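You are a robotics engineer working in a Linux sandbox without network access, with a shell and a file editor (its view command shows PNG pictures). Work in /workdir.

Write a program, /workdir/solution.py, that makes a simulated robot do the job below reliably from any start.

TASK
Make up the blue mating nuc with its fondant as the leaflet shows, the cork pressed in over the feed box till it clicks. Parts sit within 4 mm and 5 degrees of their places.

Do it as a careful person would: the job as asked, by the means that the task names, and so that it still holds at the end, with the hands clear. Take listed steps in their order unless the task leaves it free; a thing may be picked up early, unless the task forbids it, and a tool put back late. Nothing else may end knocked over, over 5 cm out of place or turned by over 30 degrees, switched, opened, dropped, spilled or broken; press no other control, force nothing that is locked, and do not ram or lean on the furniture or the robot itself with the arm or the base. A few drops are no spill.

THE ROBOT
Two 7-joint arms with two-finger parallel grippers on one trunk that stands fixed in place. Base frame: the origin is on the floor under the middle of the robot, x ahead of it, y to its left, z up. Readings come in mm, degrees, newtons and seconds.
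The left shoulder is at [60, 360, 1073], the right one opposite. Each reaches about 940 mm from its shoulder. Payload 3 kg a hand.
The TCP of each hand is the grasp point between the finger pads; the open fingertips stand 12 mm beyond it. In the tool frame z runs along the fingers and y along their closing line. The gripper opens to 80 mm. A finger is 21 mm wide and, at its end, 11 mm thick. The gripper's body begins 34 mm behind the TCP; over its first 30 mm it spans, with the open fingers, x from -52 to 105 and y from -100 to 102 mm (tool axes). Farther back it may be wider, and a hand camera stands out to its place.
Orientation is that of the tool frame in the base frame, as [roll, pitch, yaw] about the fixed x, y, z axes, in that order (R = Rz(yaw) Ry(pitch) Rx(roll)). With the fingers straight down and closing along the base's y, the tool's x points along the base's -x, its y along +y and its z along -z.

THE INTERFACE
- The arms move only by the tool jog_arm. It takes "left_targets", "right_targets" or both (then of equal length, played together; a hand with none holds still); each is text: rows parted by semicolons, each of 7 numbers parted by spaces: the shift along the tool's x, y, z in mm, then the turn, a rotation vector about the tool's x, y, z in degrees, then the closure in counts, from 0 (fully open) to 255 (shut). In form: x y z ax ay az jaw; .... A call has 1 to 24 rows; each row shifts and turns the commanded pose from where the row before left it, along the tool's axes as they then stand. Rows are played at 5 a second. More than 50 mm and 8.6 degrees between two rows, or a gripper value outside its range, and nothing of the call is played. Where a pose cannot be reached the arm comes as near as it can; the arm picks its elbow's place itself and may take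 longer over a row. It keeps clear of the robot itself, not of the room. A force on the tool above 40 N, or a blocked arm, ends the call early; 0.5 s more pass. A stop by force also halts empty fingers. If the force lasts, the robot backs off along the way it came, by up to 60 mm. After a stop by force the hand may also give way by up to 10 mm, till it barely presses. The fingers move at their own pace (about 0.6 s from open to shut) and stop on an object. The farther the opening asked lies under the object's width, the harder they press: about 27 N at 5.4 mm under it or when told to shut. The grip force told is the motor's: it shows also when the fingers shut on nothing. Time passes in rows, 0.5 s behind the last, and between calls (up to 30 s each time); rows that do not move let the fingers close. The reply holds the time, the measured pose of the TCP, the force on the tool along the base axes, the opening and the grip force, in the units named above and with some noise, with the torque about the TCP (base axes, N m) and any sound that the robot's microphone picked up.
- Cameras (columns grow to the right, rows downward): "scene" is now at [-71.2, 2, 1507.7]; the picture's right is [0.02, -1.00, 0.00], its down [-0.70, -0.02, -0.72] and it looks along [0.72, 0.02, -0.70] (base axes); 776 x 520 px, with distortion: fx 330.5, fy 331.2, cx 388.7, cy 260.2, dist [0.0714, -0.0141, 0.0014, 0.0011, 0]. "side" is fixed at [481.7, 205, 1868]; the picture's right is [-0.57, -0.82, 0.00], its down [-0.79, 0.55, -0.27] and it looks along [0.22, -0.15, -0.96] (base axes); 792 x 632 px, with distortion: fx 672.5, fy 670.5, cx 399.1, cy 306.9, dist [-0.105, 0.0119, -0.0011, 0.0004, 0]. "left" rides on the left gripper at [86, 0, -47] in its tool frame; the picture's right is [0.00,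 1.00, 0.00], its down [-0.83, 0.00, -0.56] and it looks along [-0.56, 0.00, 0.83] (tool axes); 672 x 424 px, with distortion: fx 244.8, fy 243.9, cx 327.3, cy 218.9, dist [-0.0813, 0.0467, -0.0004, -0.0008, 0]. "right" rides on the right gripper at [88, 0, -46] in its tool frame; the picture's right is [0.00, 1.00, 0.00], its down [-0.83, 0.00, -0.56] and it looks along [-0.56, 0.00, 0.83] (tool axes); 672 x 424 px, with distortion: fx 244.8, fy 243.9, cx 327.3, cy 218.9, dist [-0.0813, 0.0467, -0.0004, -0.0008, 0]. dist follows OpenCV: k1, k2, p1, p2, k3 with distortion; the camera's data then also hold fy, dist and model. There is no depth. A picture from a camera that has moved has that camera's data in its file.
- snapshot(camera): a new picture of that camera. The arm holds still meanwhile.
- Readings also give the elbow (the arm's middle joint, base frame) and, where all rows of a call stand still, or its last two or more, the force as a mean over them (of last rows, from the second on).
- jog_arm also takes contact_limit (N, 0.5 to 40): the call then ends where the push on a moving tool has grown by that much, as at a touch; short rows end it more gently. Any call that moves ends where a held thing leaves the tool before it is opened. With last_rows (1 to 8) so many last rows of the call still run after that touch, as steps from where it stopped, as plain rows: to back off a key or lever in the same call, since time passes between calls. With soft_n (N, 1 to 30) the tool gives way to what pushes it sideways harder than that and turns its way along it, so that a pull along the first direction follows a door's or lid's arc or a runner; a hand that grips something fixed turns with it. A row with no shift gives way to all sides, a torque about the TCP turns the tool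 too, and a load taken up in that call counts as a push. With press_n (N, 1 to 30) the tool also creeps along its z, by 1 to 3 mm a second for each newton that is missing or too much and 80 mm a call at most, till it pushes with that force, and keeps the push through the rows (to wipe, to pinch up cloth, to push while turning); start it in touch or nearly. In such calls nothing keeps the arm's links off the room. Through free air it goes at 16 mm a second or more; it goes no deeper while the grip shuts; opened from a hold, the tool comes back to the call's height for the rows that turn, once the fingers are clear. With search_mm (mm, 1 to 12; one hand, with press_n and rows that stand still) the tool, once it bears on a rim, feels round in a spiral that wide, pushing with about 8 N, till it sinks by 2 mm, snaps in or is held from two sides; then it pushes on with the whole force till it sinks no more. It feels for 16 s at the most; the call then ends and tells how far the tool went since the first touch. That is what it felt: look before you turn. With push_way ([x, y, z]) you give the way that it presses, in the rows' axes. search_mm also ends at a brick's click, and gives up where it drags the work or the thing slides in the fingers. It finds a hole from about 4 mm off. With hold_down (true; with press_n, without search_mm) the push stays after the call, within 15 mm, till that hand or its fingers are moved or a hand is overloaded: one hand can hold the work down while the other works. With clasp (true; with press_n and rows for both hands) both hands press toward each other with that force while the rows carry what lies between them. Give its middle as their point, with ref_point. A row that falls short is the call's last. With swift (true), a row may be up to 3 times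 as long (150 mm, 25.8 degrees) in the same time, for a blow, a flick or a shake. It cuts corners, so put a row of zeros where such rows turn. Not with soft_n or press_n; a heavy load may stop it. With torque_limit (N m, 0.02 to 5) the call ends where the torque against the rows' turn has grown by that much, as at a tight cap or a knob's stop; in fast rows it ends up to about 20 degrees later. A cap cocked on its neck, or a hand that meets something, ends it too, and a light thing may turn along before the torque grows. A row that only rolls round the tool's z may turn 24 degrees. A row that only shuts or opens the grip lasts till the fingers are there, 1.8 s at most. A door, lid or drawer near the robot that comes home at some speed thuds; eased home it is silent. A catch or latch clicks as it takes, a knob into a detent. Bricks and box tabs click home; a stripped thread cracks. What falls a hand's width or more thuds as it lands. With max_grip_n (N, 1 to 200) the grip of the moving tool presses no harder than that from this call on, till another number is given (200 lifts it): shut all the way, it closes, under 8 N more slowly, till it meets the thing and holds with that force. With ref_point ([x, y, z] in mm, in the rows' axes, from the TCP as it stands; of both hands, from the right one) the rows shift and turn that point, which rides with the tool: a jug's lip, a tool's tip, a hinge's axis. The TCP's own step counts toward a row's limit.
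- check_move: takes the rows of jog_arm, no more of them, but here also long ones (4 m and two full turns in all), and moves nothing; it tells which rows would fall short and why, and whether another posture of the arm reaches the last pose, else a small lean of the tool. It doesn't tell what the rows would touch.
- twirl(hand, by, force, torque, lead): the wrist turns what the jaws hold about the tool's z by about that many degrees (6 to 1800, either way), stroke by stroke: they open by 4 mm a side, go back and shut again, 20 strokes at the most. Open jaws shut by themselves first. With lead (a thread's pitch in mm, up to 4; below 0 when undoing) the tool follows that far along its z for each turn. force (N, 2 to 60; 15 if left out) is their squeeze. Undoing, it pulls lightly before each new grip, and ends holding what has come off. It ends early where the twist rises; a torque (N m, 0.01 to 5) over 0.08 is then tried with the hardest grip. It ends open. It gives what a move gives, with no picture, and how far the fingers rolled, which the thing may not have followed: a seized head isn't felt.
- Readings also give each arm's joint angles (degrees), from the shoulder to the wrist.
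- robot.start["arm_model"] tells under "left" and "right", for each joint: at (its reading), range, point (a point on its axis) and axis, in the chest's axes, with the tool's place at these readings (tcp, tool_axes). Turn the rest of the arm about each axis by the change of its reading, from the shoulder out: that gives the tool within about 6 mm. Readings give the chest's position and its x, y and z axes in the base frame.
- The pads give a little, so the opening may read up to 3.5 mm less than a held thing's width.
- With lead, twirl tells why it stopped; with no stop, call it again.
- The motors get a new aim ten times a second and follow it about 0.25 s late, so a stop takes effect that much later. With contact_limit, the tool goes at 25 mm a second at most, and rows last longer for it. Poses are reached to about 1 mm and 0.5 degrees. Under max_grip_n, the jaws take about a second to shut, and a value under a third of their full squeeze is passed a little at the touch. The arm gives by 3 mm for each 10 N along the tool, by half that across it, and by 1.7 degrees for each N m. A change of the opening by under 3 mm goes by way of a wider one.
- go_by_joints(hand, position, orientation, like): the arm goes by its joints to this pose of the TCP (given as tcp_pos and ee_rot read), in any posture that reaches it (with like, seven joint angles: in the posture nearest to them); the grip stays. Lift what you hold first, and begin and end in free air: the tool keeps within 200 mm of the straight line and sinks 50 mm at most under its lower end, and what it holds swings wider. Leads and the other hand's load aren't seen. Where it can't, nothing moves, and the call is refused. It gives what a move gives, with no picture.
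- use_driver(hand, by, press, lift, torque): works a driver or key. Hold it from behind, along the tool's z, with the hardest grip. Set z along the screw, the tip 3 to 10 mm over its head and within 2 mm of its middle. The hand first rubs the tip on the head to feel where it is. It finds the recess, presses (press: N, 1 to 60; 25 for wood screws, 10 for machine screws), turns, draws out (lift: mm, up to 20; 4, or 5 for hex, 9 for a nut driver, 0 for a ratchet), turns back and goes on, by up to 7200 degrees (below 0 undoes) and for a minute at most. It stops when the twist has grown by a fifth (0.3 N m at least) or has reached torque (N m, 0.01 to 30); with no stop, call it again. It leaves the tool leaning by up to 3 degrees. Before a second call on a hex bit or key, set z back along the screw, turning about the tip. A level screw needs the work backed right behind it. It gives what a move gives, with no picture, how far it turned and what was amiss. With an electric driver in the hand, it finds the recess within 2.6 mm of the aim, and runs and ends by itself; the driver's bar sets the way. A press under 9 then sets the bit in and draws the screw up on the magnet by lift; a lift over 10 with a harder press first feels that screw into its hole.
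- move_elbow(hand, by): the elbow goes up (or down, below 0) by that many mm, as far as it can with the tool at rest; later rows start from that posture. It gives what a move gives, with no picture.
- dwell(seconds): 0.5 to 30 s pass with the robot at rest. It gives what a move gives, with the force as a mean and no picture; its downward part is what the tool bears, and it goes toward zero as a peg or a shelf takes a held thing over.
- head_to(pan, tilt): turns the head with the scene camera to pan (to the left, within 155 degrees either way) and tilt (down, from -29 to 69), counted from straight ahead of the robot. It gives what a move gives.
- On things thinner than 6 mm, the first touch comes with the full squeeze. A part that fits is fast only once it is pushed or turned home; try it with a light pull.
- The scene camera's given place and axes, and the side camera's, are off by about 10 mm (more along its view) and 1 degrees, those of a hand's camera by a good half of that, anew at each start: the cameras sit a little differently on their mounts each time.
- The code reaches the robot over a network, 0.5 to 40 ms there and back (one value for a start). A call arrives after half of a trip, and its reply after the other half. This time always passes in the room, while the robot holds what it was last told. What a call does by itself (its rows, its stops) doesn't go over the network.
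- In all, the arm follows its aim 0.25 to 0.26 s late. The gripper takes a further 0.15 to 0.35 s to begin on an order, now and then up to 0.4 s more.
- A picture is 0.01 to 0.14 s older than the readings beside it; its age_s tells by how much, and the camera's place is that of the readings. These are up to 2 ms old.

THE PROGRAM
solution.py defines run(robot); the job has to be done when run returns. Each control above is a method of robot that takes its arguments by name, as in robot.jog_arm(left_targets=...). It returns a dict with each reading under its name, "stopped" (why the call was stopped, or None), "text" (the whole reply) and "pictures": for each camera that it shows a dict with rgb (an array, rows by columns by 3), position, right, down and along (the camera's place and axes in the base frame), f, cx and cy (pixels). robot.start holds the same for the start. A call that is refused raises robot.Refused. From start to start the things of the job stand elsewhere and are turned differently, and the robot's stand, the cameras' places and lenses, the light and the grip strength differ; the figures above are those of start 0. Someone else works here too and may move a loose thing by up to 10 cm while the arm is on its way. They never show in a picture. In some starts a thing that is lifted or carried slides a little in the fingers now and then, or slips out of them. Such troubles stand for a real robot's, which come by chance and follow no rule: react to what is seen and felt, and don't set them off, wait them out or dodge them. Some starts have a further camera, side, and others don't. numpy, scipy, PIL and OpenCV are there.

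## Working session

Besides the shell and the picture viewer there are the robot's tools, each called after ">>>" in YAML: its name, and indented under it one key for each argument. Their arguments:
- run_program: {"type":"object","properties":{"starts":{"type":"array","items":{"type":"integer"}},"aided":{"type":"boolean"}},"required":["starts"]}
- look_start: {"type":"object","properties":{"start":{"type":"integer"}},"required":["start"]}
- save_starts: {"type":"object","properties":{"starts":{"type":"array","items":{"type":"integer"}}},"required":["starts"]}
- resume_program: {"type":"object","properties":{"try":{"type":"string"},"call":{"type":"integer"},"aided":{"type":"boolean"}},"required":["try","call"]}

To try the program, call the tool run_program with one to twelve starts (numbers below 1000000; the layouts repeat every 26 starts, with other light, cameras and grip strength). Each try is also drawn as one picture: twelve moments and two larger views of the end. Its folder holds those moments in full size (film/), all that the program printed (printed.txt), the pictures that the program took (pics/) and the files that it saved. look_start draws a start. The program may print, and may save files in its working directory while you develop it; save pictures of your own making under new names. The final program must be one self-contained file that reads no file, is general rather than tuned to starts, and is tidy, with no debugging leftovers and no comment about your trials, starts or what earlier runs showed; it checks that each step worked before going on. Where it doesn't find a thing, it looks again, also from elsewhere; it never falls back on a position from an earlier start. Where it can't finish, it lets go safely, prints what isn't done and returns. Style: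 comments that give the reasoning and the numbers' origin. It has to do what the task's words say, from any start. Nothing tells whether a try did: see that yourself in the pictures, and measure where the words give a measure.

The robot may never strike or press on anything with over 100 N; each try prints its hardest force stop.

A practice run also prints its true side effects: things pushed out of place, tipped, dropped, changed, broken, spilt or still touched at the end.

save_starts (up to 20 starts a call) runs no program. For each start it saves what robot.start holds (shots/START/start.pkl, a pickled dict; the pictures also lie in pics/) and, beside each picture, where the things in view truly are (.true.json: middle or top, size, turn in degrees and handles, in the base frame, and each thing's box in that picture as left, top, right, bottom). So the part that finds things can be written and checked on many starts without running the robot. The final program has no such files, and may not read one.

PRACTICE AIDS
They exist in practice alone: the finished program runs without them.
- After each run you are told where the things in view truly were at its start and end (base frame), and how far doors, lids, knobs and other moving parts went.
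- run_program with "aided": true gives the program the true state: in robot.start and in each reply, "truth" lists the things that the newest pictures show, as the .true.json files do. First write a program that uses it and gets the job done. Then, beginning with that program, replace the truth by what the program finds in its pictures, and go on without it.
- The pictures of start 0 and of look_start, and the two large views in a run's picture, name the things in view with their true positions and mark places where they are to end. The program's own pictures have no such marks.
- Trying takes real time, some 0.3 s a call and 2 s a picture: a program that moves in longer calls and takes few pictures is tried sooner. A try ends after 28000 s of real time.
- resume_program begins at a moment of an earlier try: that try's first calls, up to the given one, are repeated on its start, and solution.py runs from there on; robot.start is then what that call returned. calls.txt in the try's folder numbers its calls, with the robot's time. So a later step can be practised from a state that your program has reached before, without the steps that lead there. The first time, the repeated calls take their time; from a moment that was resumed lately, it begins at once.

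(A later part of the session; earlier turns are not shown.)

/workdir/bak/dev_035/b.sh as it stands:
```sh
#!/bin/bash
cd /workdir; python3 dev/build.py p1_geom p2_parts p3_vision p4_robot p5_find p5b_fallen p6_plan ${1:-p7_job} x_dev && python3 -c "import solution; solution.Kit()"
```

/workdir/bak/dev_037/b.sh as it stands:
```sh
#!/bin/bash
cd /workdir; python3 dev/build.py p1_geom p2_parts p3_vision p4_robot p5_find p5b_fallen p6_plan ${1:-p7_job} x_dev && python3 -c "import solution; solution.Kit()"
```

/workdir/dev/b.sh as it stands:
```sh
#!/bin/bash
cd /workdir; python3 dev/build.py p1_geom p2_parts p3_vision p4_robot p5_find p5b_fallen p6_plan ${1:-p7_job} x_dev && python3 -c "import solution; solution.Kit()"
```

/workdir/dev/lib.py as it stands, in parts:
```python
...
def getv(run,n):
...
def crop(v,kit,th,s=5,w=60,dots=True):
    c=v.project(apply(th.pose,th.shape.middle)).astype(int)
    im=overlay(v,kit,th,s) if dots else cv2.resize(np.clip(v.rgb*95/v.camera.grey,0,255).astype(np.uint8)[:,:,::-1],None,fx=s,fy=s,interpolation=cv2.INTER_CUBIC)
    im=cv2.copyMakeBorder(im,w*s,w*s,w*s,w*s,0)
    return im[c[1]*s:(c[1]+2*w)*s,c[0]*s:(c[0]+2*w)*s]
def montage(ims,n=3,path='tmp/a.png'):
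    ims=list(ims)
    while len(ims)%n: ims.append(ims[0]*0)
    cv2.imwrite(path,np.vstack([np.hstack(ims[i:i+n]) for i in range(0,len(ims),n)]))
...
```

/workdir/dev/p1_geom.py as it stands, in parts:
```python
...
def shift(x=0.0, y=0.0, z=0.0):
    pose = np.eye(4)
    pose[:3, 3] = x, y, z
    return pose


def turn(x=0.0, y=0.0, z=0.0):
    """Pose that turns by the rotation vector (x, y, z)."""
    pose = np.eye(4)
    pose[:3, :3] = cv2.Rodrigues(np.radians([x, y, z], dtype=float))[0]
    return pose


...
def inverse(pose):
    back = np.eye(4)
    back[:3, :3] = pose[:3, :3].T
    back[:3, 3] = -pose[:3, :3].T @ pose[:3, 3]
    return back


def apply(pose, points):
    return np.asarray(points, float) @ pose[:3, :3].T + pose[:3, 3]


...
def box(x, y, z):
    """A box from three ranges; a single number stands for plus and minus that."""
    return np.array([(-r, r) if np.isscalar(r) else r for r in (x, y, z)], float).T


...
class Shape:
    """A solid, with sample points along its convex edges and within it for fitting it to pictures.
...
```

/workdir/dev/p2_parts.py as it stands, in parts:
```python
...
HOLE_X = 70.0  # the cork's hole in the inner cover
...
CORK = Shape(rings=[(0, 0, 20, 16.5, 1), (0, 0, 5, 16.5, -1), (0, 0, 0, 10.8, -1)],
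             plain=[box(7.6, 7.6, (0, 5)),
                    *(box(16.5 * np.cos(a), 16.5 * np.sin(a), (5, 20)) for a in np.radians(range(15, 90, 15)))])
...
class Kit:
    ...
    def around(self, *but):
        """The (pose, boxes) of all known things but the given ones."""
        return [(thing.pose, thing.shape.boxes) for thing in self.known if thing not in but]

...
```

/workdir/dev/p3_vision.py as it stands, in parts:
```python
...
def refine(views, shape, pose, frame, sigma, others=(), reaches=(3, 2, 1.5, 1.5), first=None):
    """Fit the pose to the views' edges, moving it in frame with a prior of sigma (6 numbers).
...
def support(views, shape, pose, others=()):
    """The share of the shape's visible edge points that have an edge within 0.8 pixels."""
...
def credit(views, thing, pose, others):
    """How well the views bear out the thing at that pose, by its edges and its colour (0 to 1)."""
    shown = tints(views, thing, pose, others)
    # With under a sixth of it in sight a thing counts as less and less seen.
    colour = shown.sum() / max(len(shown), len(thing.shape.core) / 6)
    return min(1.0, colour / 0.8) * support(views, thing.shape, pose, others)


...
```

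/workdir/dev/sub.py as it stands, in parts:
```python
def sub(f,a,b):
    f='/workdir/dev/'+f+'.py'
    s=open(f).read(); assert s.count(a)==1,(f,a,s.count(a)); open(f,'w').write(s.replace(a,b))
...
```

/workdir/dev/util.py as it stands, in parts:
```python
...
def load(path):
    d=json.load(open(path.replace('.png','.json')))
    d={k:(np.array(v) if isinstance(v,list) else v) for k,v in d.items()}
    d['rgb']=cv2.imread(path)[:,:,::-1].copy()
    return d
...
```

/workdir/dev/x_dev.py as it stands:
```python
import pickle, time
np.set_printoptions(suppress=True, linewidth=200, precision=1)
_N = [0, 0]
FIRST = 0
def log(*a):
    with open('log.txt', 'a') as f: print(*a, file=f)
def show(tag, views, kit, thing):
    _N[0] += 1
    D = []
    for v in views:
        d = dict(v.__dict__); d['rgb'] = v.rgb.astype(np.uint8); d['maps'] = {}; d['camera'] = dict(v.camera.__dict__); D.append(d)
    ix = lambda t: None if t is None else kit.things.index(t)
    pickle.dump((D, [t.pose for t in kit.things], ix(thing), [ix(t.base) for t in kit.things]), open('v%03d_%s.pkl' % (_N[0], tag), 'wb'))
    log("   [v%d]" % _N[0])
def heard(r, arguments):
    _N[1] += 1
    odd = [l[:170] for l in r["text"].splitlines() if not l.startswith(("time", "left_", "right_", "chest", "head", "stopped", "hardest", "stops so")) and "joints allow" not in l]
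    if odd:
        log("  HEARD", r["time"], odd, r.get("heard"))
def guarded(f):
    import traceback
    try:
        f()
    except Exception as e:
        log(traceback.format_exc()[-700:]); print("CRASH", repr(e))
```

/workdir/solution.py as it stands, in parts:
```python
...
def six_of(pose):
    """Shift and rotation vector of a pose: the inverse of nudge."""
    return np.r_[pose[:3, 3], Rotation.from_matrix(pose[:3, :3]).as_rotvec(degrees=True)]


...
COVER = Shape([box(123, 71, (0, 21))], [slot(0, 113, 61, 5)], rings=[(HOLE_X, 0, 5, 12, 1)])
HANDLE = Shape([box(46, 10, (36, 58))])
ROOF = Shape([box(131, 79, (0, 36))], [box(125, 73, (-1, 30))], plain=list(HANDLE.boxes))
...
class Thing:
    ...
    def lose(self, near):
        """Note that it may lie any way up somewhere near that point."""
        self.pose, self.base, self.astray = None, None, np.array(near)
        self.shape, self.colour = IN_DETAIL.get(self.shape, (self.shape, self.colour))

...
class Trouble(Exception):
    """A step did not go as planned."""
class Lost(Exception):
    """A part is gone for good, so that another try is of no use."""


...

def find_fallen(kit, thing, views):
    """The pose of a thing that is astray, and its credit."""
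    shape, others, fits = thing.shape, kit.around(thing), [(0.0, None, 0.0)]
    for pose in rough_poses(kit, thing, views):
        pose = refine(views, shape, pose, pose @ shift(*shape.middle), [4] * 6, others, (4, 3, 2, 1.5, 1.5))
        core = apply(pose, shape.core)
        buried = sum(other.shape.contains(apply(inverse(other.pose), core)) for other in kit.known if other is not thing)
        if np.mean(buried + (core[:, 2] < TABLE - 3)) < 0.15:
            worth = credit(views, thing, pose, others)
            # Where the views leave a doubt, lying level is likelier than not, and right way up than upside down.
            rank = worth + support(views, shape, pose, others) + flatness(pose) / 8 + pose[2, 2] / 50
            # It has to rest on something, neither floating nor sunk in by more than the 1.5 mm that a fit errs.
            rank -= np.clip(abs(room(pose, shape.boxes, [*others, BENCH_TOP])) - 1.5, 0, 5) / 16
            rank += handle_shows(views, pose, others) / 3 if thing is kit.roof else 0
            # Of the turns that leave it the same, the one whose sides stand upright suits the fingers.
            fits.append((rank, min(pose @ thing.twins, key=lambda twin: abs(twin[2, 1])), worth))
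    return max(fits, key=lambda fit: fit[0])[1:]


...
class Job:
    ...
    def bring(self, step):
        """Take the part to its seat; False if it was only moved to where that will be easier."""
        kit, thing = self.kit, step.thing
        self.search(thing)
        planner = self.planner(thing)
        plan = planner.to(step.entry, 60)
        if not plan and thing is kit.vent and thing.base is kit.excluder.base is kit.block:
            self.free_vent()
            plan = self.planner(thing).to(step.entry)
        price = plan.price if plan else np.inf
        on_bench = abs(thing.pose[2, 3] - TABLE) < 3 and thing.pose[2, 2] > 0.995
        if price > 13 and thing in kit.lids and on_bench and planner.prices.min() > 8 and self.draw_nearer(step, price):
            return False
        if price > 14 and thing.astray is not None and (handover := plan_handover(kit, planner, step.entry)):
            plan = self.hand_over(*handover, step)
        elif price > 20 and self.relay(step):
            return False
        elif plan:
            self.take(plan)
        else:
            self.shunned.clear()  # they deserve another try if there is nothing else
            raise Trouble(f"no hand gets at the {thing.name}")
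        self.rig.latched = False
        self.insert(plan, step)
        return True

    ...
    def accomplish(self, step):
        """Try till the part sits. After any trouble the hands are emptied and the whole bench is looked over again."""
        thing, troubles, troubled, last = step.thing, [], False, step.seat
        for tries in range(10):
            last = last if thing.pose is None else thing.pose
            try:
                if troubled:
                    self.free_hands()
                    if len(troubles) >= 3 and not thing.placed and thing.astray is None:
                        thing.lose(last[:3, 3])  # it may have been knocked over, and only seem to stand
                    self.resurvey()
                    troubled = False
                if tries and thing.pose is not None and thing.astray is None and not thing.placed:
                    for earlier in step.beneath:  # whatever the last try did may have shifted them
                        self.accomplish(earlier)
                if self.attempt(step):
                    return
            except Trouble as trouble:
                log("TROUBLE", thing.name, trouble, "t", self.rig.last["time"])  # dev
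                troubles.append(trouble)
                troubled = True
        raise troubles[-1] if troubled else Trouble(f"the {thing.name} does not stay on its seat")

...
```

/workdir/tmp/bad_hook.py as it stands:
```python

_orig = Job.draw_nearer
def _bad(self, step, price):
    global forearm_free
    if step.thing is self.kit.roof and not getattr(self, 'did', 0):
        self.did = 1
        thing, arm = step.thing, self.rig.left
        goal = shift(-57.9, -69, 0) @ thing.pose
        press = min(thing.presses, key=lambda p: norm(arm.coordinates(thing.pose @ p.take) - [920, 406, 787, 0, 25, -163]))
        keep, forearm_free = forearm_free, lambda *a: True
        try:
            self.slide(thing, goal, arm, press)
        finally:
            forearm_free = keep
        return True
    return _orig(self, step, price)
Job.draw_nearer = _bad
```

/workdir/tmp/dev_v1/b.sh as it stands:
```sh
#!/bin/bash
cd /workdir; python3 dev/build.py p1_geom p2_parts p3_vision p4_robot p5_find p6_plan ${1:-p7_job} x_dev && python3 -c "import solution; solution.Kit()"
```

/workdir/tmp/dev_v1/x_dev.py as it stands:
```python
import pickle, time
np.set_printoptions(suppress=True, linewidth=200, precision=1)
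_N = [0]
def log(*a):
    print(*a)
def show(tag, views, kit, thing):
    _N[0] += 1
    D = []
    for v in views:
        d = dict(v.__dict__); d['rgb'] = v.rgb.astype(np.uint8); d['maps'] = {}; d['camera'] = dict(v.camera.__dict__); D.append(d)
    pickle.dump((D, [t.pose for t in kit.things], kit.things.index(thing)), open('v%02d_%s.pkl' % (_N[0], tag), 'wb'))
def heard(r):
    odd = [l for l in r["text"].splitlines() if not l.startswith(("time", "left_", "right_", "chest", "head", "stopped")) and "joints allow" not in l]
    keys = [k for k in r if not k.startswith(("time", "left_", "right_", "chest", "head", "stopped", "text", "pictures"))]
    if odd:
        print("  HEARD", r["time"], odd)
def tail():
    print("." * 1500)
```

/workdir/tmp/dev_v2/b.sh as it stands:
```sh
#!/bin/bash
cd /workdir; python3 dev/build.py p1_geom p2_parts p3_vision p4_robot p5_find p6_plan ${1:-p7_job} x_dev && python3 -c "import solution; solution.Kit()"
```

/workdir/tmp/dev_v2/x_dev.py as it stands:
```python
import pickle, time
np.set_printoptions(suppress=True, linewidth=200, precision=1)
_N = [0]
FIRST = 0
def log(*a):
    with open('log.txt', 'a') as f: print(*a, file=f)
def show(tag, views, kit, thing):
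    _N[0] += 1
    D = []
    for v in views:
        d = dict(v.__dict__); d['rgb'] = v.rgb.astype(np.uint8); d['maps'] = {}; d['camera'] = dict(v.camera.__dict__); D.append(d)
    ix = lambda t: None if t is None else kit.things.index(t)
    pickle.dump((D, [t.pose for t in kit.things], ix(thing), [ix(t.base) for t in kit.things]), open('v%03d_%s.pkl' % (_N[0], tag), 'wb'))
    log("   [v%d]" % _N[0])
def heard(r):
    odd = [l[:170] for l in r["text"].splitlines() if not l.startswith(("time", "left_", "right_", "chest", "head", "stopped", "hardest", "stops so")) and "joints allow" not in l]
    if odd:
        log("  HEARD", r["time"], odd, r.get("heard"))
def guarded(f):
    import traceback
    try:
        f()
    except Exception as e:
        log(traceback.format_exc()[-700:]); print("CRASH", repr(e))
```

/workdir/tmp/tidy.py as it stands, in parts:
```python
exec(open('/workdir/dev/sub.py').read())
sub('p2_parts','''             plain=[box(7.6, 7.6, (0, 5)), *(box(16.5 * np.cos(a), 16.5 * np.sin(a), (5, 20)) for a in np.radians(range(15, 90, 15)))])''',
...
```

```bash
cd /workdir; export OMP_NUM_THREADS=1; grep -H "TROUBLE inner cover" runs/0[23]*/log.txt runs/04[0-2]*/log.txt | cut -c1-140 | head -30; grep -n "def support" -B2 -A48 dev/p3_vision.py; grep -n "def tint" -A22 dev/p3_vision.py; grep -n "def values" -A8 dev/p3_vision.py; cat dev/t_fall.py | head -60
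```

```text
runs/024_start143/log.txt:TROUBLE inner cover the inner cover is not where it was t 522.6
runs/024_start152/log.txt:TROUBLE inner cover the inner cover is not where it was t 555.8
runs/025_start164/log.txt:TROUBLE inner cover the inner cover is not where it was t 583.3
runs/025_start164/log.txt:TROUBLE inner cover the inner cover is not where it was t 601.3
runs/033_start157/log.txt:TROUBLE inner cover no hand gets at the inner cover t 495.2
runs/033_start157/log.txt:TROUBLE inner cover no hand gets at the inner cover t 524.0
runs/033_start157/log.txt:TROUBLE inner cover no hand gets at the inner cover t 536.4
runs/035_start150/log.txt:TROUBLE inner cover the part slipped out t 468.4
runs/035_start76/log.txt:TROUBLE inner cover the inner cover is not where it was t 526.0
runs/036_start166/log.txt:TROUBLE inner cover it did not come up t 501.4
runs/036_start166/log.txt:TROUBLE inner cover it did not come up t 575.8
runs/036_start166/log.txt:TROUBLE inner cover the inner cover is not where it was t 665.8
runs/036_start166/log.txt:TROUBLE inner cover the inner cover is not to be seen at its seat t 691.3
runs/037_start183/log.txt:TROUBLE inner cover the part slipped out t 553.2
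runs/039_start192/log.txt:TROUBLE inner cover the part slipped out t 601.2
runs/042_start224/log.txt:TROUBLE inner cover the part slipped out t 529.0
runs/042_start228/log.txt:TROUBLE inner cover it did not come up t 508.2
216-
217-
218:def support(views, shape, pose, others=()):
219-    """The share of the shape's visible edge points that have an edge within 0.8 pixels."""
220-    hits = sought = 0
221-    for view in views:
222-        points, pixels, normals, count = matches(view, shape, pose, 1.5, others)
223-        hits += np.sum(np.abs(((view.project(apply(pose, points)) - pixels) * normals).sum(1)) < 0.8)
224-        sought += count
225-    return hits / max(sought, 12)
226-
227-
228-def calibrate(views, shape, pose):
229-    """Find the cameras' mounting errors together with the pose of a shape that stands on the table.
230-
231-    Each view is first fitted by itself, since the errors (about 6 mm and 0.6 degrees)
232-    put the edges further off than they can be matched in one go.
233-    """
234-    cameras = list(dict.fromkeys(view.camera for view in views))
235-    own = []
236-    for view in views:
237-        alone = sweep([view], shape, pose, pose, {0: span(21, 3), 1: span(21, 3), 2: span(8, 4), 5: span(3, 1.5)}, 2.0)
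238-        own.append(refine([view], shape, alone, alone, [9, 9, 9, 2, 2, 2], reaches=(5, 4, 3, 2, 1.5)))
239-    x = np.zeros(6 + 6 * len(cameras))
240-    sigma = np.array([30, 30, 0, 0, 0, 10] + [8, 8, 8, 1, 1, 1] * len(cameras), float)
241-    for noise in (5, 2, 0.6, 0.3, 0.3):
242-        seen = [(view, *matches(view, shape, alone, 1.5)) for view, alone in zip(views, own)]
243-
244-        def misses(every):
245-            errors = {camera: nudge(six) for camera, six in zip(cameras, every[6:].reshape(-1, 6))}
246-            moved = pose @ nudge(every[:6])
247-            return np.concatenate([
248-                ((view.project(apply(moved, points), view.told @ errors[view.camera]) - pixels) * normals).sum(1)
249-                for view, points, pixels, normals, _ in seen])
250-
251-        x = solve(misses, x, sigma, noise)
252-        if noise < 1:
253-            own = [pose @ nudge(x[:6])] * len(views)
254-            for camera, six in zip(cameras, x[6:].reshape(-1, 6)):
255-                camera.error = nudge(six)
256-    return own[0]
257-
258-
259-def tints(views, thing, pose, others):
260-    """For each point of the thing's core that is in sight, whether it has the thing's colour."""
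261-    core = apply(pose, thing.shape.core)
262-    return np.concatenate([view.values(view.tint(thing.colour), core)[view.sees(core, others)] for view in views])
263-
264-
265-def credit(views, thing, pose, others):
266-    """How well the views bear out the thing at that pose, by its edges and its colour (0 to 1)."""
90:    def tint(self, colour):
91-        """1 where the picture has that colour, else 0."""
92-        if colour not in self.maps:
93-            hsv = cv2.cvtColor(cv2.GaussianBlur(self.rgb, (0, 0), 0.7) / self.camera.grey, cv2.COLOR_RGB2HSV)
94-            self.maps[colour] = np.zeros(hsv.shape[:2], np.float32)
95-            for low, high in np.reshape(colour, (-1, 3, 2)).transpose(0, 2, 1):
96-                hsv[..., 0] = low[0] + (hsv[..., 0] - low[0]) % 360
97-                self.maps[colour][((hsv >= low) & (hsv <= high)).all(2)] = 1
98-        return self.maps[colour]
99-
100-    def values(self, image, points):
101-        """What an image of this view holds at base points; 0 outside it."""
102-        pixels = self.project(points)
103-        return sample(image, pixels) * self.within(pixels, 0)
104-
105-    def without(self, image, things):
106-        """A copy of an image of this view with those things and the hand's own fingers blanked out."""
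107-        image, (hand, boxes) = image.copy(), self.screens[0]
108-        hulls = [apply(thing.pose, FRAME.points if thing.shape is FRAME else corners([thing.shape.bounds])) for thing in things]
109-        for hull in hulls + [apply(hand, corners([finger])) for finger in boxes[:8]]:
110-            cv2.fillConvexPoly(image, cv2.convexHull(self.project(hull).round().astype(np.int32)), 0)
111-        return image
112-
--
259:def tints(views, thing, pose, others):
260-    """For each point of the thing's core that is in sight, whether it has the thing's colour."""
261-    core = apply(pose, thing.shape.core)
262-    return np.concatenate([view.values(view.tint(thing.colour), core)[view.sees(core, others)] for view in views])
263-
264-
265-def credit(views, thing, pose, others):
266-    """How well the views bear out the thing at that pose, by its edges and its colour (0 to 1)."""
267-    shown = tints(views, thing, pose, others)
268-    # With under a sixth of it in sight a thing counts as less and less seen.
269-    colour = shown.sum() / max(len(shown), len(thing.shape.core) / 6)
270-    return min(1.0, colour / 0.8) * support(views, thing.shape, pose, others)
271-
272-
273-def proposals(view, tint, thing, rest, count):
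274-    """The likeliest poses of the thing on the part of the bench that the arms reach.
275-
276-    tint marks its colour in the view; rest is its pose but for place and heading.
277-    """
278-    shape = thing.shape
279-    # No hand gets at a side that is beyond x = 930, and behind that stands the leaflet, whose drawings look like the parts.
280-    grid = np.array(list(itertools.product(np.arange(500, 930 + shape.size[1] / 2, 6), span(720, 6), [0.0])))
281-    core = apply(rest, shape.core[np.linspace(0, len(shape.core) - 1, 24).astype(int)])
100:    def values(self, image, points):
101-        """What an image of this view holds at base points; 0 outside it."""
102-        pixels = self.project(points)
103-        return sample(image, pixels) * self.within(pixels, 0)
104-
105-    def without(self, image, things):
106-        """A copy of an image of this view with those things and the hand's own fingers blanked out."""
107-        image, (hand, boxes) = image.copy(), self.screens[0]
108-        hulls = [apply(thing.pose, FRAME.points if thing.shape is FRAME else corners([thing.shape.bounds])) for thing in things]
exec(open('dev/lib.py').read())
import re,ast,os
np.set_printoptions(suppress=True,precision=0)
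if os.environ.get('V'): log=print
def cases():
    for f in sorted(glob.glob('runs/*/v*_drop.pkl')):
        run,n=f.split('/')[1],int(f.split('/v')[1][:3])
        L=open(f'runs/{run}/log.txt').read().split(f'[v{n}]')[0]; l=L[L.rindex('DROP'):].split('\n')[0]
        yield run,n,ast.literal_eval(l[l.index('{'):]),[float(x) for x in re.findall(r'float64\((.*?)\)',l)]
if __name__=='__main__':
  ims=[]; KITS=pickle.load(open('tmp/fall_kits.pkl','rb'))
  for k,(run,n,tr,at) in enumerate(cases()):
    if len(sys.argv)>1 and str(k) not in sys.argv[1:]: continue
    V,kit,th=getv(run,n)
    for t,p in zip(kit.things,KITS[k]): t.pose=p
    th.lose(at)
    out=[]
    for views in ((V[:2],V) if os.environ.get('TWO') else (V,)):
        t=time.time(); pose,worth=find_fallen(kit,th,views)
        out.append('none' if pose is None else f"{worth:.2f} off {norm(apply(pose,th.shape.middle)-tr['centre']):5.1f} tilt {np.degrees(np.arccos(np.clip(pose[2,2],-1,1))):3.0f} {time.time()-t:.0f}s")
    print(k,run,th.name[:8].ljust(8),tr['centre'],'tilt',tr['tilt'],' | '.join(out),flush=True)
    pickle.dump(pose,open(f'tmp/fallpose{k}.pkl','wb'))
    th.pose=pose if pose is not None else shift(*tr['centre'])
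    c=np.array(tr['centre']); v=V[2]; px=v.project(c).astype(int); im=cv2.copyMakeBorder(overlay(v,kit,th,2) if pose is not None else overlay(v,kit,kit.nuc,2),700,700,700,700,0)
    w=200 if th in kit.lids else 60 if th.shape is CORK else 130
    px=np.clip(px,0,[671,423]); im=cv2.resize(im[700+2*px[1]-w:700+2*px[1]+w,700+2*px[0]-w:700+2*px[0]+w],(240,240),interpolation=cv2.INTER_AREA); cv2.putText(im,str(k),(3,16),0,.6,(255,255,255),2); ims.append(im)
  montage(ims,min(7,len(ims)),os.environ.get('OUT','tmp/a.png'))
```

```bash
cd /workdir; export OMP_NUM_THREADS=1; python3 - <<'EOF'
exec(open('dev/lib.py').read())
ims=[]
for run,n in (('044_start256',67),('044_start230',65)):
    V,kit,th=getv(run,n)
    ims+=[crop(v,kit,th,s=2,w=110,dots=(i==2)) for i,v in enumerate(V[2:5])]
montage(ims,3)
EOF
```

```text
(no output)
```

View /workdir/tmp/a.png

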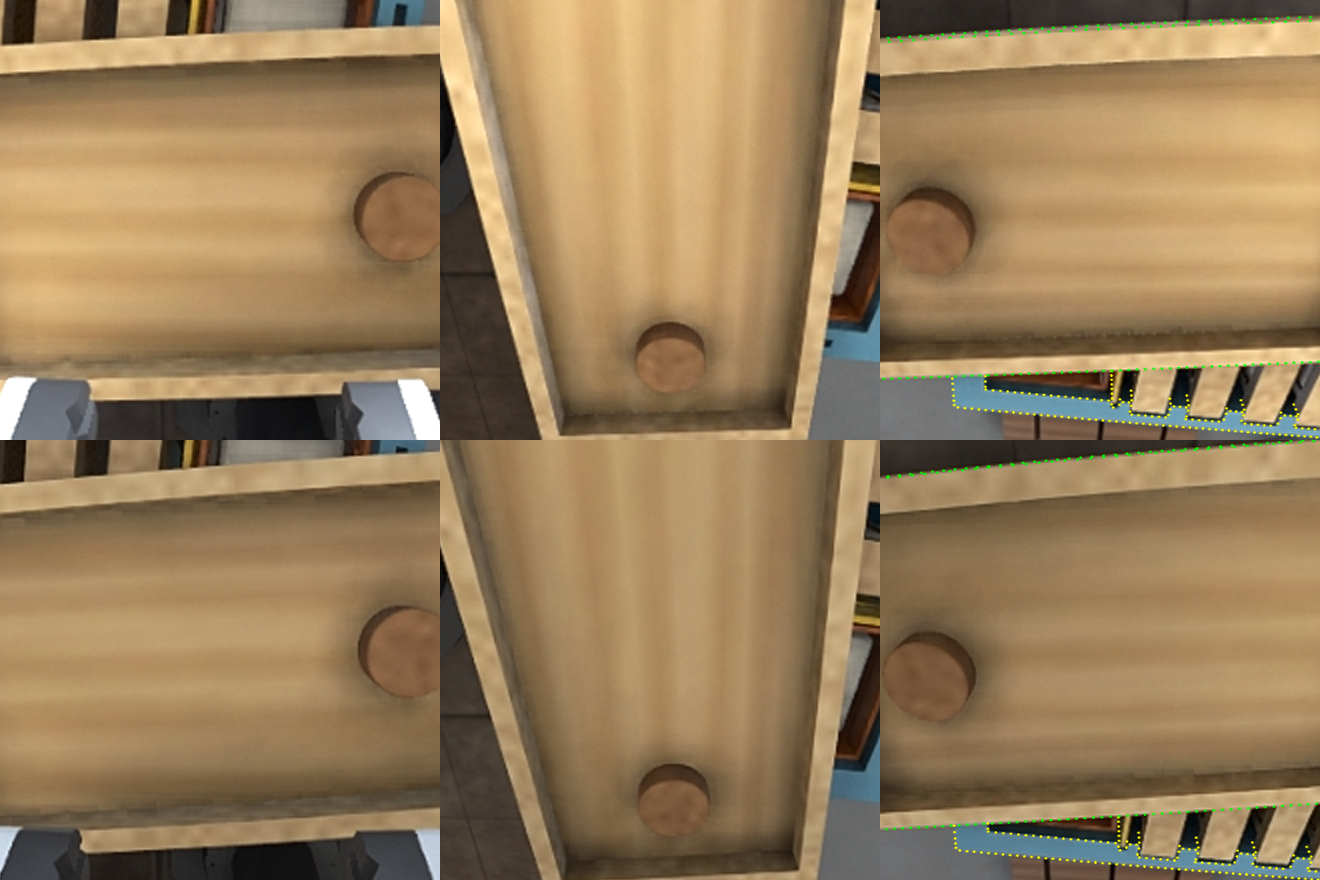

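```bash
cd /workdir; export OMP_NUM_THREADS=1; grep -n "^class Shape" -A62 dev/p1_geom.py; cat > tmp/t_cov.py <<'EOF'
exec(open('dev/lib.py').read())
import re,ast,os
np.set_printoptions(suppress=True,precision=2,linewidth=200)
HOLE=Shape(rings=[(HOLE_X,0,5,12,1)],plain=[box(1,1,(0,1))])
files=[f for f in sorted(glob.glob('runs/0[234]*/v*_fallen.pkl')+glob.glob('runs/0[234]*/v*_drop.pkl'))]
seen=set(); k=0
for f in files:
    run,n=f.split('/')[1],int(f.split('/v')[1][:3])
    if run in seen and run[:3]=='044': continue
    D,P,ix,*B=pickle.load(open(f,'rb'))
    if ix!=2 or len(D)<5: continue
    seen.add(run); k+=1
    if k%2!=int(sys.argv[1]): continue
    V,kit,th=getv(run,n)
    if th.pose is None: print(run,n,'no pose'); continue
    pose=th.pose; others=kit.around(th,kit.cork); m=shift(*th.shape.middle)
    print(run,n,'up %.2f'%pose[2,2],apply(pose,th.shape.middle).round(),'cork in' if kit.cork.placed else '')
    for name,fl in (('same',np.eye(4)),('end',turn(z=180)),('over',turn(x=180)),('over+end',turn(y=180))):
        p=pose@m@fl@inverse(m); p=refine(V,th.shape,p,p@m,[4]*6,others,(4,3,2,1.5,1.5))
        print('    ',name.ljust(9),'up %5.2f'%p[2,2],'credit %.2f support %.2f hole %.2f cork %.2f'%(credit(V,th,p,others),support(V,th.shape,p,others),support(V,HOLE,p,others),support(V,CORK,p@shift(HOLE_X),others)))
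EOF
(python3 tmp/t_cov.py 0 > tmp/o0.txt 2>&1 &  python3 tmp/t_cov.py 1 > tmp/o1.txt 2>&1; wait); cat tmp/o0.txt tmp/o1.txt
```

```text
127:class Shape:
128-    """A solid, with sample points along its convex edges and within it for fitting it to pictures.
129-
130-    rings are circular edges (x, y, z, radius, 1 if their face looks up or -1 if down); plain
131-    are boxes that belong to it but show no clean edges.
132-    """
133-
134-    def __init__(self, blocks=(), hollows=(), rings=(), plain=(), step=4.0):
135-        solid = carve(list(blocks), hollows)
136-        self.boxes = np.array(solid + list(plain))
137-        self.bounds = np.array([self.boxes[:, 0].min(0), self.boxes[:, 1].max(0)])
138-        self.middle, self.size = self.bounds.mean(0), self.bounds[1] - self.bounds[0]
139-        self.thin = self.size[0] < 4
140-        # Seen from anywhere, a point within the solid is covered by the solid's own colour.
141-        cell = norm(self.size) / 14
142-        core = [point for block in solid or plain
143-                for point in itertools.product(*(cells(low, high, cell) for low, high in block.T))]
144-        self.core = np.array(core)[np.argsort(np.arange(len(core)) * 0.618 % 1)[:90]]  # an even scatter
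145-        points, ways, outs = [], [], []  # each point, its edge's direction, and the signs of its two faces
146-        for block, axis, sides in itertools.product(solid, range(3), itertools.product((0, 1), (0, 1))):
147-            across = [k for k in range(3) if k != axis]
148-            along = cells(*block[:, axis], step)
149-            row = np.zeros((len(along), 3))
150-            row[:, axis] = along
151-            row[:, across] = block[sides, across]
152-            # An edge is convex where just one of the four quadrants round it is solid.
153-            filled = np.zeros(len(row))
154-            for quadrant in itertools.product((-0.1, 0.1), repeat=2):
155-                probe = row.copy()
156-                probe[:, across] += quadrant
157-                probe[:, axis] += 0.013
158-                filled += self.contains(probe)
159-            points += list(row[filled == 1])
160-            ways += [np.eye(3)[axis]] * int(np.sum(filled == 1))
161-            outs += [(2 * np.array(sides) - 1) @ np.eye(3)[across]] * int(np.sum(filled == 1))
162-        for x, y, z, radius, face in rings:
163-            for angle in np.linspace(0, 2 * np.pi, 40, endpoint=False):
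164-                points.append([x + radius * np.cos(angle), y + radius * np.sin(angle), z])
165-                ways.append([-np.sin(angle), np.cos(angle), 0])
166-                outs.append([round(np.cos(angle)), round(np.sin(angle)), face])
167-        self.points, self.ways, self.outs = np.array(points), np.array(ways), np.array(outs)
168-
169-    def apart(self, one, two):
170-        """How far its worst corner goes from one pose to the other."""
171-        points = corners([self.bounds])
172-        return np.linalg.norm(apply(one, points) - apply(two, points), axis=1).max()
173-
174-    def contains(self, points):
175-        inside = (points[:, None] > self.boxes[:, 0]) & (points[:, None] < self.boxes[:, 1])
176-        return inside.all(2).any(1)
177-
178-
179-def hidden(eye, points, pose, boxes, grow=0.0):
180-    """Which of the points the boxes (at that pose) hide from the eye."""
181-    back = inverse(pose)
182-    start = apply(back, eye)
183-    way = (apply(back, points) - start).T
184-    pace = 1 / np.where(np.abs(way) < 1e-9, 1e-9, way)[:, :, None]
185-
186-    def hits(low, high, rays):
187-        one, two = (low - grow - start).T[:, None] * pace[:, rays], (high + grow - start).T[:, None] * pace[:, rays]
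188-        enter, leave = np.minimum(one, two).max(0), np.maximum(one, two).min(0)
189-        return ((enter < leave) & (enter < 1) & (leave > 0)).any(1)
033_start157 29 up 1.00 [ 889. -185.  750.] 
     same      up  1.00 credit 0.85 support 0.85 hole 0.90 cork 0.16
     end       up  1.00 credit 0.79 support 0.79 hole 0.15 cork 0.12
     over      up -1.00 credit 0.82 support 0.82 hole 0.30 cork 0.16
     over+end  up -1.00 credit 0.82 support 0.82 hole 0.05 cork 0.10
036_start166 52 up 1.00 [ 813. -190.  751.] 
     same      up  1.00 credit 0.92 support 0.92 hole 0.97 cork 0.10
     end       up  1.00 credit 0.84 support 0.84 hole 0.17 cork 0.11
     over      up -1.00 credit 0.85 support 0.85 hole 0.54 cork 0.22
     over+end  up -1.00 credit 0.85 support 0.85 hole 0.08 cork 0.11
036_start166 65 up 1.00 [651.  22. 871.] 
     same      up  1.00 credit 0.88 support 0.88 hole 0.82 cork 0.12
     end       up  1.00 credit 0.81 support 0.81 hole 0.12 cork 0.08
     over      up -1.00 credit 0.84 support 0.84 hole 0.19 cork 0.14
     over+end  up -1.00 credit 0.84 support 0.84 hole 0.12 cork 0.09
039_start192 55 up 1.00 [ 688. -149.  751.] 
     same      up  1.00 credit 0.99 support 0.99 hole 0.98 cork 0.15
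     end       up  1.00 credit 0.92 support 0.92 hole 0.16 cork 0.05
     over      up -1.00 credit 0.99 support 0.99 hole 0.59 cork 0.21
     over+end  up -1.00 credit 0.99 support 0.99 hole 0.11 cork 0.07
042_start228 52 up 1.00 [ 874. -222.  750.] 
     same      up  1.00 credit 0.97 support 0.97 hole 0.99 cork 0.08
     end       up  1.00 credit 0.89 support 0.89 hole 0.15 cork 0.09
     over      up -1.00 credit 0.95 support 0.95 hole 0.41 cork 0.18
     over+end  up -1.00 credit 0.95 support 0.95 hole 0.04 cork 0.09
044_start256 67 up -1.00 [576. 102. 871.] cork in
     same      up -1.00 credit 0.92 support 0.92 hole 0.07 cork 0.25
     end       up -1.00 credit 0.92 support 0.92 hole 0.03 cork 0.03
     over      up  1.00 credit 0.87 support 0.87 hole 0.23 cork 0.79
     over+end  up  1.00 credit 0.89 support 0.89 hole 0.07 cork 0.04
028_start153 24 no pose
035_start150 52 up 1.00 [ 782. -240.  750.] 
     same      up  1.00 credit 0.99 support 0.99 hole 1.00 cork 0.10
     end       up  1.00 credit 0.90 support 0.90 hole 0.13 cork 0.08
     over      up -1.00 credit 0.98 support 0.98 hole 0.53 cork 0.20
     over+end  up -1.00 credit 0.98 support 0.98 hole 0.06 cork 0.06
036_start166 56 up 1.00 [ 808. -191.  750.] 
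     same      up  1.00 credit 0.91 support 0.91 hole 0.94 cork 0.11
     end       up  1.00 credit 0.83 support 0.83 hole 0.15 cork 0.08
     over      up -1.00 credit 0.85 support 0.85 hole 0.53 cork 0.23
     over+end  up -1.00 credit 0.85 support 0.85 hole 0.09 cork 0.09
037_start183 52 up 1.00 [ 811. -166.  751.] 
     same      up  1.00 credit 0.94 support 0.94 hole 1.00 cork 0.14
     end       up  1.00 credit 0.87 support 0.87 hole 0.18 cork 0.12
     over      up -1.00 credit 0.88 support 0.88 hole 0.40 cork 0.24
     over+end  up -1.00 credit 0.88 support 0.88 hole 0.14 cork 0.11
042_start224 52 up 1.00 [ 840. -256.  750.] 
     same      up  1.00 credit 0.94 support 0.94 hole 0.93 cork 0.10
     end       up  1.00 credit 0.87 support 0.87 hole 0.17 cork 0.13
     over      up -1.00 credit 0.92 support 0.92 hole 0.42 cork 0.23
     over+end  up -1.00 credit 0.92 support 0.92 hole 0.10 cork 0.13
044_start230 65 up -1.00 [580. 100. 871.] cork in
     same      up -1.00 credit 0.90 support 0.90 hole 0.05 cork 0.05
     end       up -1.00 credit 0.90 support 0.90 hole 0.12 cork 0.28
     over      up  1.00 credit 0.86 support 0.86 hole 0.08 cork 0.07
     over+end  up  1.00 credit 0.84 support 0.84 hole 0.17 cork 0.73
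```

```bash
cd /workdir; export OMP_NUM_THREADS=1; python3 - <<'EOF'
exec(open('/workdir/dev/sub.py').read())
sub('p2_parts','''HANDLE = Shape(''','''HOLE = Shape(rings=[(0, 0, 5, 12, 1)], plain=[box(8, 8, (0, 4))])
HANDLE = Shape(''')
sub('p5b_fallen','''def find_fallen(kit, thing, views):''','''def hole_shows(views, pose, others):
    """Whether the cover's hole, or the cork in it, is where it would be (0 to 1); its outline fits four ways round."""
    return max(support(views, shape, pose @ shift(HOLE_X), others) for shape in (HOLE, CORK))


def find_fallen(kit, thing, views):''')
sub('p5b_fallen','''if thing is kit.roof else 0
''','''if thing is kit.roof else 0
            rank += hole_shows(views, pose, kit.around(thing, kit.cork)) / 2 if thing is kit.cover else 0
''')
sub('p4_robot','"""A part is gone for good, so that another try is of no use."""','"""A part is gone for good or has had all its tries, so that another is of no use."""')
sub('p7_job','''        raise troubles[-1] if troubled else Trouble(f"the {thing.name} does not stay on its seat")''','''        raise Lost(troubles[-1] if troubled else f"the {thing.name} does not stay on its seat")''')
EOF
cat > tmp/t_cov2.py <<'EOF'
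exec(open('dev/lib.py').read())
for run,n in (('044_start256',67),('044_start230',65),('039_start192',55),('036_start166',65),('042_start224',52)):
    V,kit,th=getv(run,n); old=th.pose; th.lose(old[:3,3])
    p,w=find_fallen(kit,th,V); print(run,six_of(p).round(),'hole at',apply(p,[HOLE_X,0,5]).round(),round(w,2),'| was',apply(old,[HOLE_X,0,5]).round())
EOF
python3 tmp/t_cov2.py; bash dev/b.sh; cat tmp/bad_hook.py >> solution.py; python3 -c "import solution"; tail -3 solution.py
```

```text
044_start256 [576. 102. 861.  -0.  -0. -87.] hole at [580.  32. 866.] 0.87 | was [580.  32. 877.]
044_start230 [580. 100. 861.  -0.  -0. -86.] hole at [585.  30. 866.] 0.84 | was [575. 170. 876.]
039_start192 [ 688. -149.  740.   -0.   -0.  -87.] hole at [ 692. -219.  745.] 0.99 | was [ 692. -219.  745.]
036_start166 [651.  22. 860.  -0.  -0. -93.] hole at [648. -48. 865.] 0.88 | was [648. -48. 865.]
042_start224 [ 840. -256.  740.   -0.   -0.  -87.] hole at [ 844. -326.  745.] 0.95 | was [ 844. -326.  745.]
        return True
    return _orig(self, step, price)
Job.draw_nearer = _bad
```

>>> run_program:
  starts: [230,256]

```text
start 230: the program ran to its end; ended at 812 s after 521 calls; force stops 0; side effects: none; picture: runs/045_start230/film.png
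truly, at the start (base frame, mm): mating nuc middle [639.0, 161.0, 800.0], turned -97.0 degrees; comb frame middle [673.0, 514.0, 811.0], turned -88.0 degrees; comb frame middle [674.0, 469.0, 811.0], turned -88.0 degrees; comb frame middle [675.0, 424.0, 811.0], turned -88.0 degrees; comb frame middle [677.0, 379.0, 811.0], turned -88.0 degrees; entrance gate middle [811.0, 160.0, 801.0], turned -94.0 degrees; queen excluder middle [807.0, 105.0, 799.0], turned -94.0 degrees; vent screen middle [804.0, 50.0, 780.0], turned -94.0 degrees; feed box middle [634.0, -72.0, 790.0], turned -95.0 degrees; fondant block middle [704.0, -302.0, 783.0], turned 12.0 degrees; fondant block middle [594.0, -155.0, 783.0], turned -96.0 degrees; inner cover middle [845.0, -149.0, 750.0], turned 98.0 degrees; nuc roof middle [949.0, 472.0, 769.0], turned 107.0 degrees; cork middle [609.0, -240.0, 750.0], turned 51.0 degrees; frame stand middle [675.0, 446.0, 796.0], turned -88.0 degrees; slotted block middle [807.0, 103.0, 753.0], turned -94.0 degrees
truly, at the end (base frame, mm): mating nuc middle [638.0, 161.0, 800.0], turned -97.0 degrees; comb frame middle [639.0, 170.0, 812.0], turned -96.0 degrees; comb frame middle [635.0, 136.0, 812.0], turned -97.0 degrees; comb frame middle [643.0, 202.0, 812.0], turned -97.0 degrees; comb frame middle [646.0, 235.0, 812.0], turned -97.0 degrees; entrance gate middle [650.0, 262.0, 803.0], turned -97.0 degrees; queen excluder middle [634.0, 117.0, 805.0], turned -97.0 degrees; vent screen middle [624.0, 35.0, 824.0], turned -97.0 degrees; feed box middle [629.0, 81.0, 802.0], turned 83.0 degrees; fondant block middle [606.0, 83.0, 799.0], turned 83.0 degrees; fondant block middle [651.0, 76.0, 799.0], turned -96.0 degrees; inner cover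 middle [637.0, 149.0, 870.0], turned -97.0 degrees; nuc roof middle [638.0, 149.0, 880.0], turned 83.0 degrees; comb honey pack middle [655.0, 820.0, 749.0], turned -85.0 degrees; frame stand middle [675.0, 446.0, 796.0], turned -88.0 degrees; brown gift box right inner wall middle [690.0, 953.0, 741.0], turned to -0.0 degrees (shut 90.0, open 0.0)
truly, parts that move: brown gift box right inner wall turns from 90 (shut) to 0 (open) degrees: -0 at the start, -0 to -0 on the way, -0 at the end
The nuc is made up.

start 256: the program ran to its end; ended at 818 s after 504 calls; force stops 0; side effects: none; picture: runs/045_start256/film.png
truly, at the start (base frame, mm): mating nuc middle [639.0, 161.0, 800.0], turned -97.0 degrees; comb frame middle [673.0, 514.0, 811.0], turned -88.0 degrees; comb frame middle [674.0, 469.0, 811.0], turned -88.0 degrees; comb frame middle [675.0, 424.0, 811.0], turned -88.0 degrees; comb frame middle [677.0, 379.0, 811.0], turned -88.0 degrees; entrance gate middle [811.0, 160.0, 801.0], turned -94.0 degrees; queen excluder middle [807.0, 105.0, 799.0], turned -94.0 degrees; vent screen middle [804.0, 50.0, 780.0], turned -94.0 degrees; feed box middle [634.0, -72.0, 790.0], turned -95.0 degrees; fondant block middle [704.0, -302.0, 783.0], turned 12.0 degrees; fondant block middle [594.0, -155.0, 783.0], turned -96.0 degrees; inner cover middle [845.0, -149.0, 750.0], turned 98.0 degrees; nuc roof middle [949.0, 472.0, 769.0], turned 107.0 degrees; cork middle [609.0, -240.0, 750.0], turned 51.0 degrees; frame stand middle [675.0, 446.0, 796.0], turned -88.0 degrees; slotted block middle [807.0, 103.0, 753.0], turned -94.0 degrees
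truly, at the end (base frame, mm): mating nuc middle [639.0, 161.0, 800.0], turned -97.0 degrees; comb frame middle [641.0, 169.0, 812.0], turned -97.0 degrees; comb frame middle [637.0, 137.0, 812.0], turned -97.0 degrees; comb frame middle [645.0, 203.0, 812.0], turned -97.0 degrees; comb frame middle [646.0, 234.0, 812.0], turned -97.0 degrees; entrance gate middle [651.0, 262.0, 803.0], turned -96.0 degrees; queen excluder middle [634.0, 116.0, 805.0], turned -97.0 degrees; vent screen middle [624.0, 35.0, 824.0], turned -96.0 degrees; feed box middle [630.0, 80.0, 802.0], turned -97.0 degrees; fondant block middle [653.0, 78.0, 799.0], turned 83.0 degrees; fondant block middle [606.0, 84.0, 799.0], turned -97.0 degrees; inner cover middle [639.0, 149.0, 870.0], turned -97.0 degrees; nuc roof middle [637.0, 148.0, 880.0], turned 83.0 degrees; cork middle [630.0, 79.0, 869.0], turned 15.0 degrees; comb honey pack middle [655.0, 820.0, 749.0], turned -85.0 degrees; frame stand middle [675.0, 446.0, 796.0], turned -88.0 degrees
The nuc is made up.
```

```bash
cd /workdir; bash dev/b.sh; grep -c _bad solution.py; for r in runs/045_*; do echo == $r; awk '/STEP roof/{f=1} f' $r/log.txt | grep -v "  at \|found \|\[v" | cut -c1-150 | head -70; done
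```

```text
0
== runs/045_start230
STEP roof t 569.3
 slide left [-48.9  75.6   0. ] [ 921.   406.7  786.9    0.    25.  -162.9]
  see roof [-0.2  0.6  0. ] 1.0
  see roof [-0.4  0.7 -0.1] 0.83
  settle 4 [ 0.  -0.  -0.5] [-0.1 -0.2 -0. ]
  STOP left row 7 (left hand): the force on the tool changed by as much [919.6 405.5 791.6] goal [920.7 406.  780.9] [0.6, -1.2, -0.2]
  HEARD 586.9 ['the left forearm leant on something, up to 26 N'] None
  unsure 0.0
  fits [16 19 17 16]
 placed [ 5.3 -8.8  0.2  0.1  0.1  0.8] 0.16
TROUBLE inner cover the inner cover is not to be seen at its seat t 612.5
  fallen (array([583.5, 101.6, 872.2]), array([ -0.4,   0. , 100. ])) 0.85
  fallen (array([583.2, 100.8, 871.2]), array([  0.8,  -0.1, 100. ])) 0.84
  fits [23 15 17 17]
 plan left [517.4  96.6 879.8  -0.1  -0.5 -86.3] open 26 price 0.0
  see inner cover [-0.2 -0.  -0.1] 0.85
  see inner cover [-0.2 -0.1 -0.1] 0.86
 grip 9.8 10 39.8 [0.5, 0.6, 0.4]
 held [-0.4  0.1  0.7 -0.3 -0.   0.1] 0.8
  see nuc [0.3 0.3 0. ] 0.85
  STOP left row 3 (left hand): the force on the tool changed by as much [570.5 157.1 879.5] goal [569.9 155.6 875.9] [-0.1, 0.2, 0.9]
  down 0.0 [ 0.1 -0.8  0. ] [-0.1, 0.2, 0.9] 9.8
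  fits [96 40 23 29]
 placed [-0.  -0.7  0.1  0.3  0.   0.1] 0.97
  fits [93 39]
 placed [ 0.1  0.2 -1.  -0.3 -0.  -0. ] 0.93
  settle 3 [ 0.5  0.3 -0.6] [-0.1  0.1 -0. ]
  STOP left row 11 (left hand): the force on the tool changed by as muc [628.4  80.1 891.1] goal [628.1  79.2 888.4] [-0.4, 0.3, 0.3]
  pressed -1.1 [-12.2, 4.9, 32.1] False
  fits [87 56]
 placed [-0.4 -0.1 -1.1 -0.3 -0.1 -0. ] 0.88
  fits [91 37 28 24]
 placed [-0.6 -0.6  0.2  0.1  0.1  0. ] 0.92
 slide left [ 8.9 28.7  0. ] [ 870.7  344.3  787.8    0.    10.  -162.8]
  see roof [-0.2  0.8  0.1] 1.0
  see roof [-0.1  0.1 -0.1] 1.0
  settle 4 [-0.5 -0.4 -0.7] [-0.1  0.1  0.1]
  STOP left row 10 (left hand): the force on the tool changed by as muc [870.3 344.  789.8] goal [870.  344.7 782.8] [0.3, -0.5, 0.2]
  unsure 0.0
  fits [94 31 29 24]
 placed [-0.5 -0.7  0.   0.   0.   0.1] 0.95
  fits [94]
 placed [-0.2 -0.5  0.   0.  -0.1  0. ] 0.94
  STOP left row 11 (left hand): the force on the tool changed by as muc [627.9  79.8 891.1] goal [630.4  78.2 888.9] [-0.3, 0.4, -0.3]
  pressed -1.1 [-7.9, 2.9, 32.9] False
  fits [85 46]
 placed [ 0.9  1.  -0.5  0.1  0.  -0. ] 0.85
  fits [92 35 35 27]
 placed [ 0.1  0.8 -0.1  0.1  0.1  0.3] 0.92
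 plan left [871.2 410.4 792.9   5.   -5.  -73.8] open 36 price 9.1
  see roof [ 0.3  0.6 -0.1] 0.96
  see roof [-0.5 -0.3  0. ] 0.89
 grip 20.1 20 39.7 [0.5, 0.1, 2.7]
 held [ 0.2 -0.  -0.7  0.7  0.1  0.1] 0.93
  see nuc [-0.1 -0.1  0.4] 0.97
  STOP left row 6 (left hand): the force on the tool changed by as much [637.8 149.7 903.2] goal [637.8 149.8 902.1] [1.0, 0.2, -2.1]
  down 0.0 [-0.1  0.5 -0.1] [1.0, 0.2, -2.1] 19.8
  fits [98 47 12 11]
 placed [-0.2 -1.  -0.2 -0.1 -0.  -0.1] 0.98
== runs/045_start256
STEP roof t 579.3
 slide left [-48.8  75.7   0. ] [ 919.   404.9  786.9   -0.    25.  -162.8]
  see roof [ 0.3 -1.   0. ] 1.0
  see roof [ 0.6  0.5 -0. ] 0.65
  STOP left row 7 (left hand): the force on the tool changed by as much [919.3 405.8 791.2] goal [919.2 405.4 781.1] [0.7, 0.6, 0.3]
  HEARD 598.3 ['the left forearm leant on something, up to 8 N'] None
  unsure 0.0
  fits [15 12 15 13]
 placed [ 4.6 -7.8 -0.2 -0.2  0.   0.1] 0.16
TROUBLE inner cover the inner cover is not to be seen at its seat t 619.8
  fallen (array([580. ,  99.7, 871.5]), array([  0.8,  -0.4, 100. ])) 0.87
  fallen (array([580.4,  99.9, 871.2]), array([  0.8,   0. , 100. ])) 0.85
  fits [16 15 14 14]
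 plan right [514.5  95.4 879.7  -0.    0.5  93.9] open 26 price 0.0
  see inner cover [ 0.8  0.1 -0.1] 0.8
  see inner cover [-0.8 -0.2 -0.1] 0.74
 grip 9.6 10 22.0 [-0.5, -1.0, 1.4]
 held [-0.5  0.4 -0.4  0.1 -0.2  0. ] 0.88
  see nuc [0.5 0.5 0.6] 0.91
  STOP right row 2 (right hand): the force on the tool changed by as muc [573.3 155.8 878.5] goal [571.9 155.9 876.6] [-0.5, 0.4, 0.3]
  down 0.0 [0.2 1.1 0.2] [-0.5, 0.4, 0.3] 9.8
  fits [99 39 26 30]
 placed [0.1 0.9 0.1 0.1 0.  0. ] 1.0
  fits [83]
 placed [-0.  -0.1 -0.5 -0.2 -0.1  0. ] 0.84
  settle 3 [ 0.5  0.3 -0.1] [-0.1  0.3 -0.3]
  STOP right row 9 (right hand): the force on the tool changed by as muc [630.2  78.5 891.4] goal [630.3  78.6 887.6] [-0.9, -0.2, 0.3]
  pressed -0.8 [-8.1, -8.5, 29.9] False
  fits [93 60]
 placed [ 0.   0.1 -0.9 -0.1  0.   0. ] 0.94
  fits [96 33 24 26]
 placed [-0.   1.3  0.2  0.   0.1  0. ] 0.96
 slide left [20.  22.4  0. ] [ 866.9  338.7  787.8    0.    10.  -163.2]
  see roof [ 0.7 -0.2  0.2] 0.89
  see roof [ 0.2 -1.1 -0.1] 0.94
  STOP left row 9 (left hand): the force on the tool changed by as much [867.7 340.7 789.5] goal [867.8 339.6 782.3] [-0.8, -0.9, 0.8]
  unsure 0.0
  fits [90 39 32 29]
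 placed [ 0.1  1.2  0.1 -0.1 -0.   0. ] 0.91
  fits [88]
 placed [-0.6 -0.1  0.1  0.2 -0.1 -0. ] 0.88
  STOP left row 11 (left hand): the force on the tool changed by as muc [632.1  79.8 891.2] goal [630.7  79.7 889.1] [-0.7, -0.9, -0.1]
  pressed -1.1 [-12.1, 6.2, 30.6] False
  fits [83]
 placed [ 0.3 -0.1 -0.4  0.2  0.  -0. ] 0.84
  fits [97 43 35 33]
 placed [-0.   1.8  0.1  0.   0.1  0.1] 0.98
 plan left [869.3 413.4 792.9   5.   -5.  -73.8] open 36 price 8.8
  see roof [ 0.9 -0.6  0. ] 0.97
  see roof [-0.4  0.1  0. ] 0.89
 grip 20.3 20 21.6 [1.1, 0.1, 1.5]
 held [ 1.  -0.2 -0.   0.4 -0.  -0. ] 0.94
  see nuc [-0.4  0.4 -0.1] 0.95
  STOP left row 6 (left hand): the force on the tool changed by as much [636.7 148.6 903.9] goal [637.5 149.2 902.6] [-1.0, -0.8, -1.6]
  down 0.0 [ 0.4 -0.9 -0.1] [-1.0, -0.8, -1.6] 19.7
  fits [99 45 31 19]
 placed [-0.4  0.7 -0.3 -0.1  0.  -0. ] 1.0
```

```bash
cd /workdir; export OMP_NUM_THREADS=1; python3 - <<'EOF'
exec(open('/workdir/dev/sub.py').read())
sub('p7_job','        self.rig.latched = False\n','''        if thing is kit.cork:
            self.rig.latched = False  # any click before this came from something else
''')
EOF
bash dev/b.sh; grep -c _bad solution.py; mkdir -p bak/dev_046; cp dev/p*.py dev/x_dev.py bak/dev_046
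```

```text
0
```

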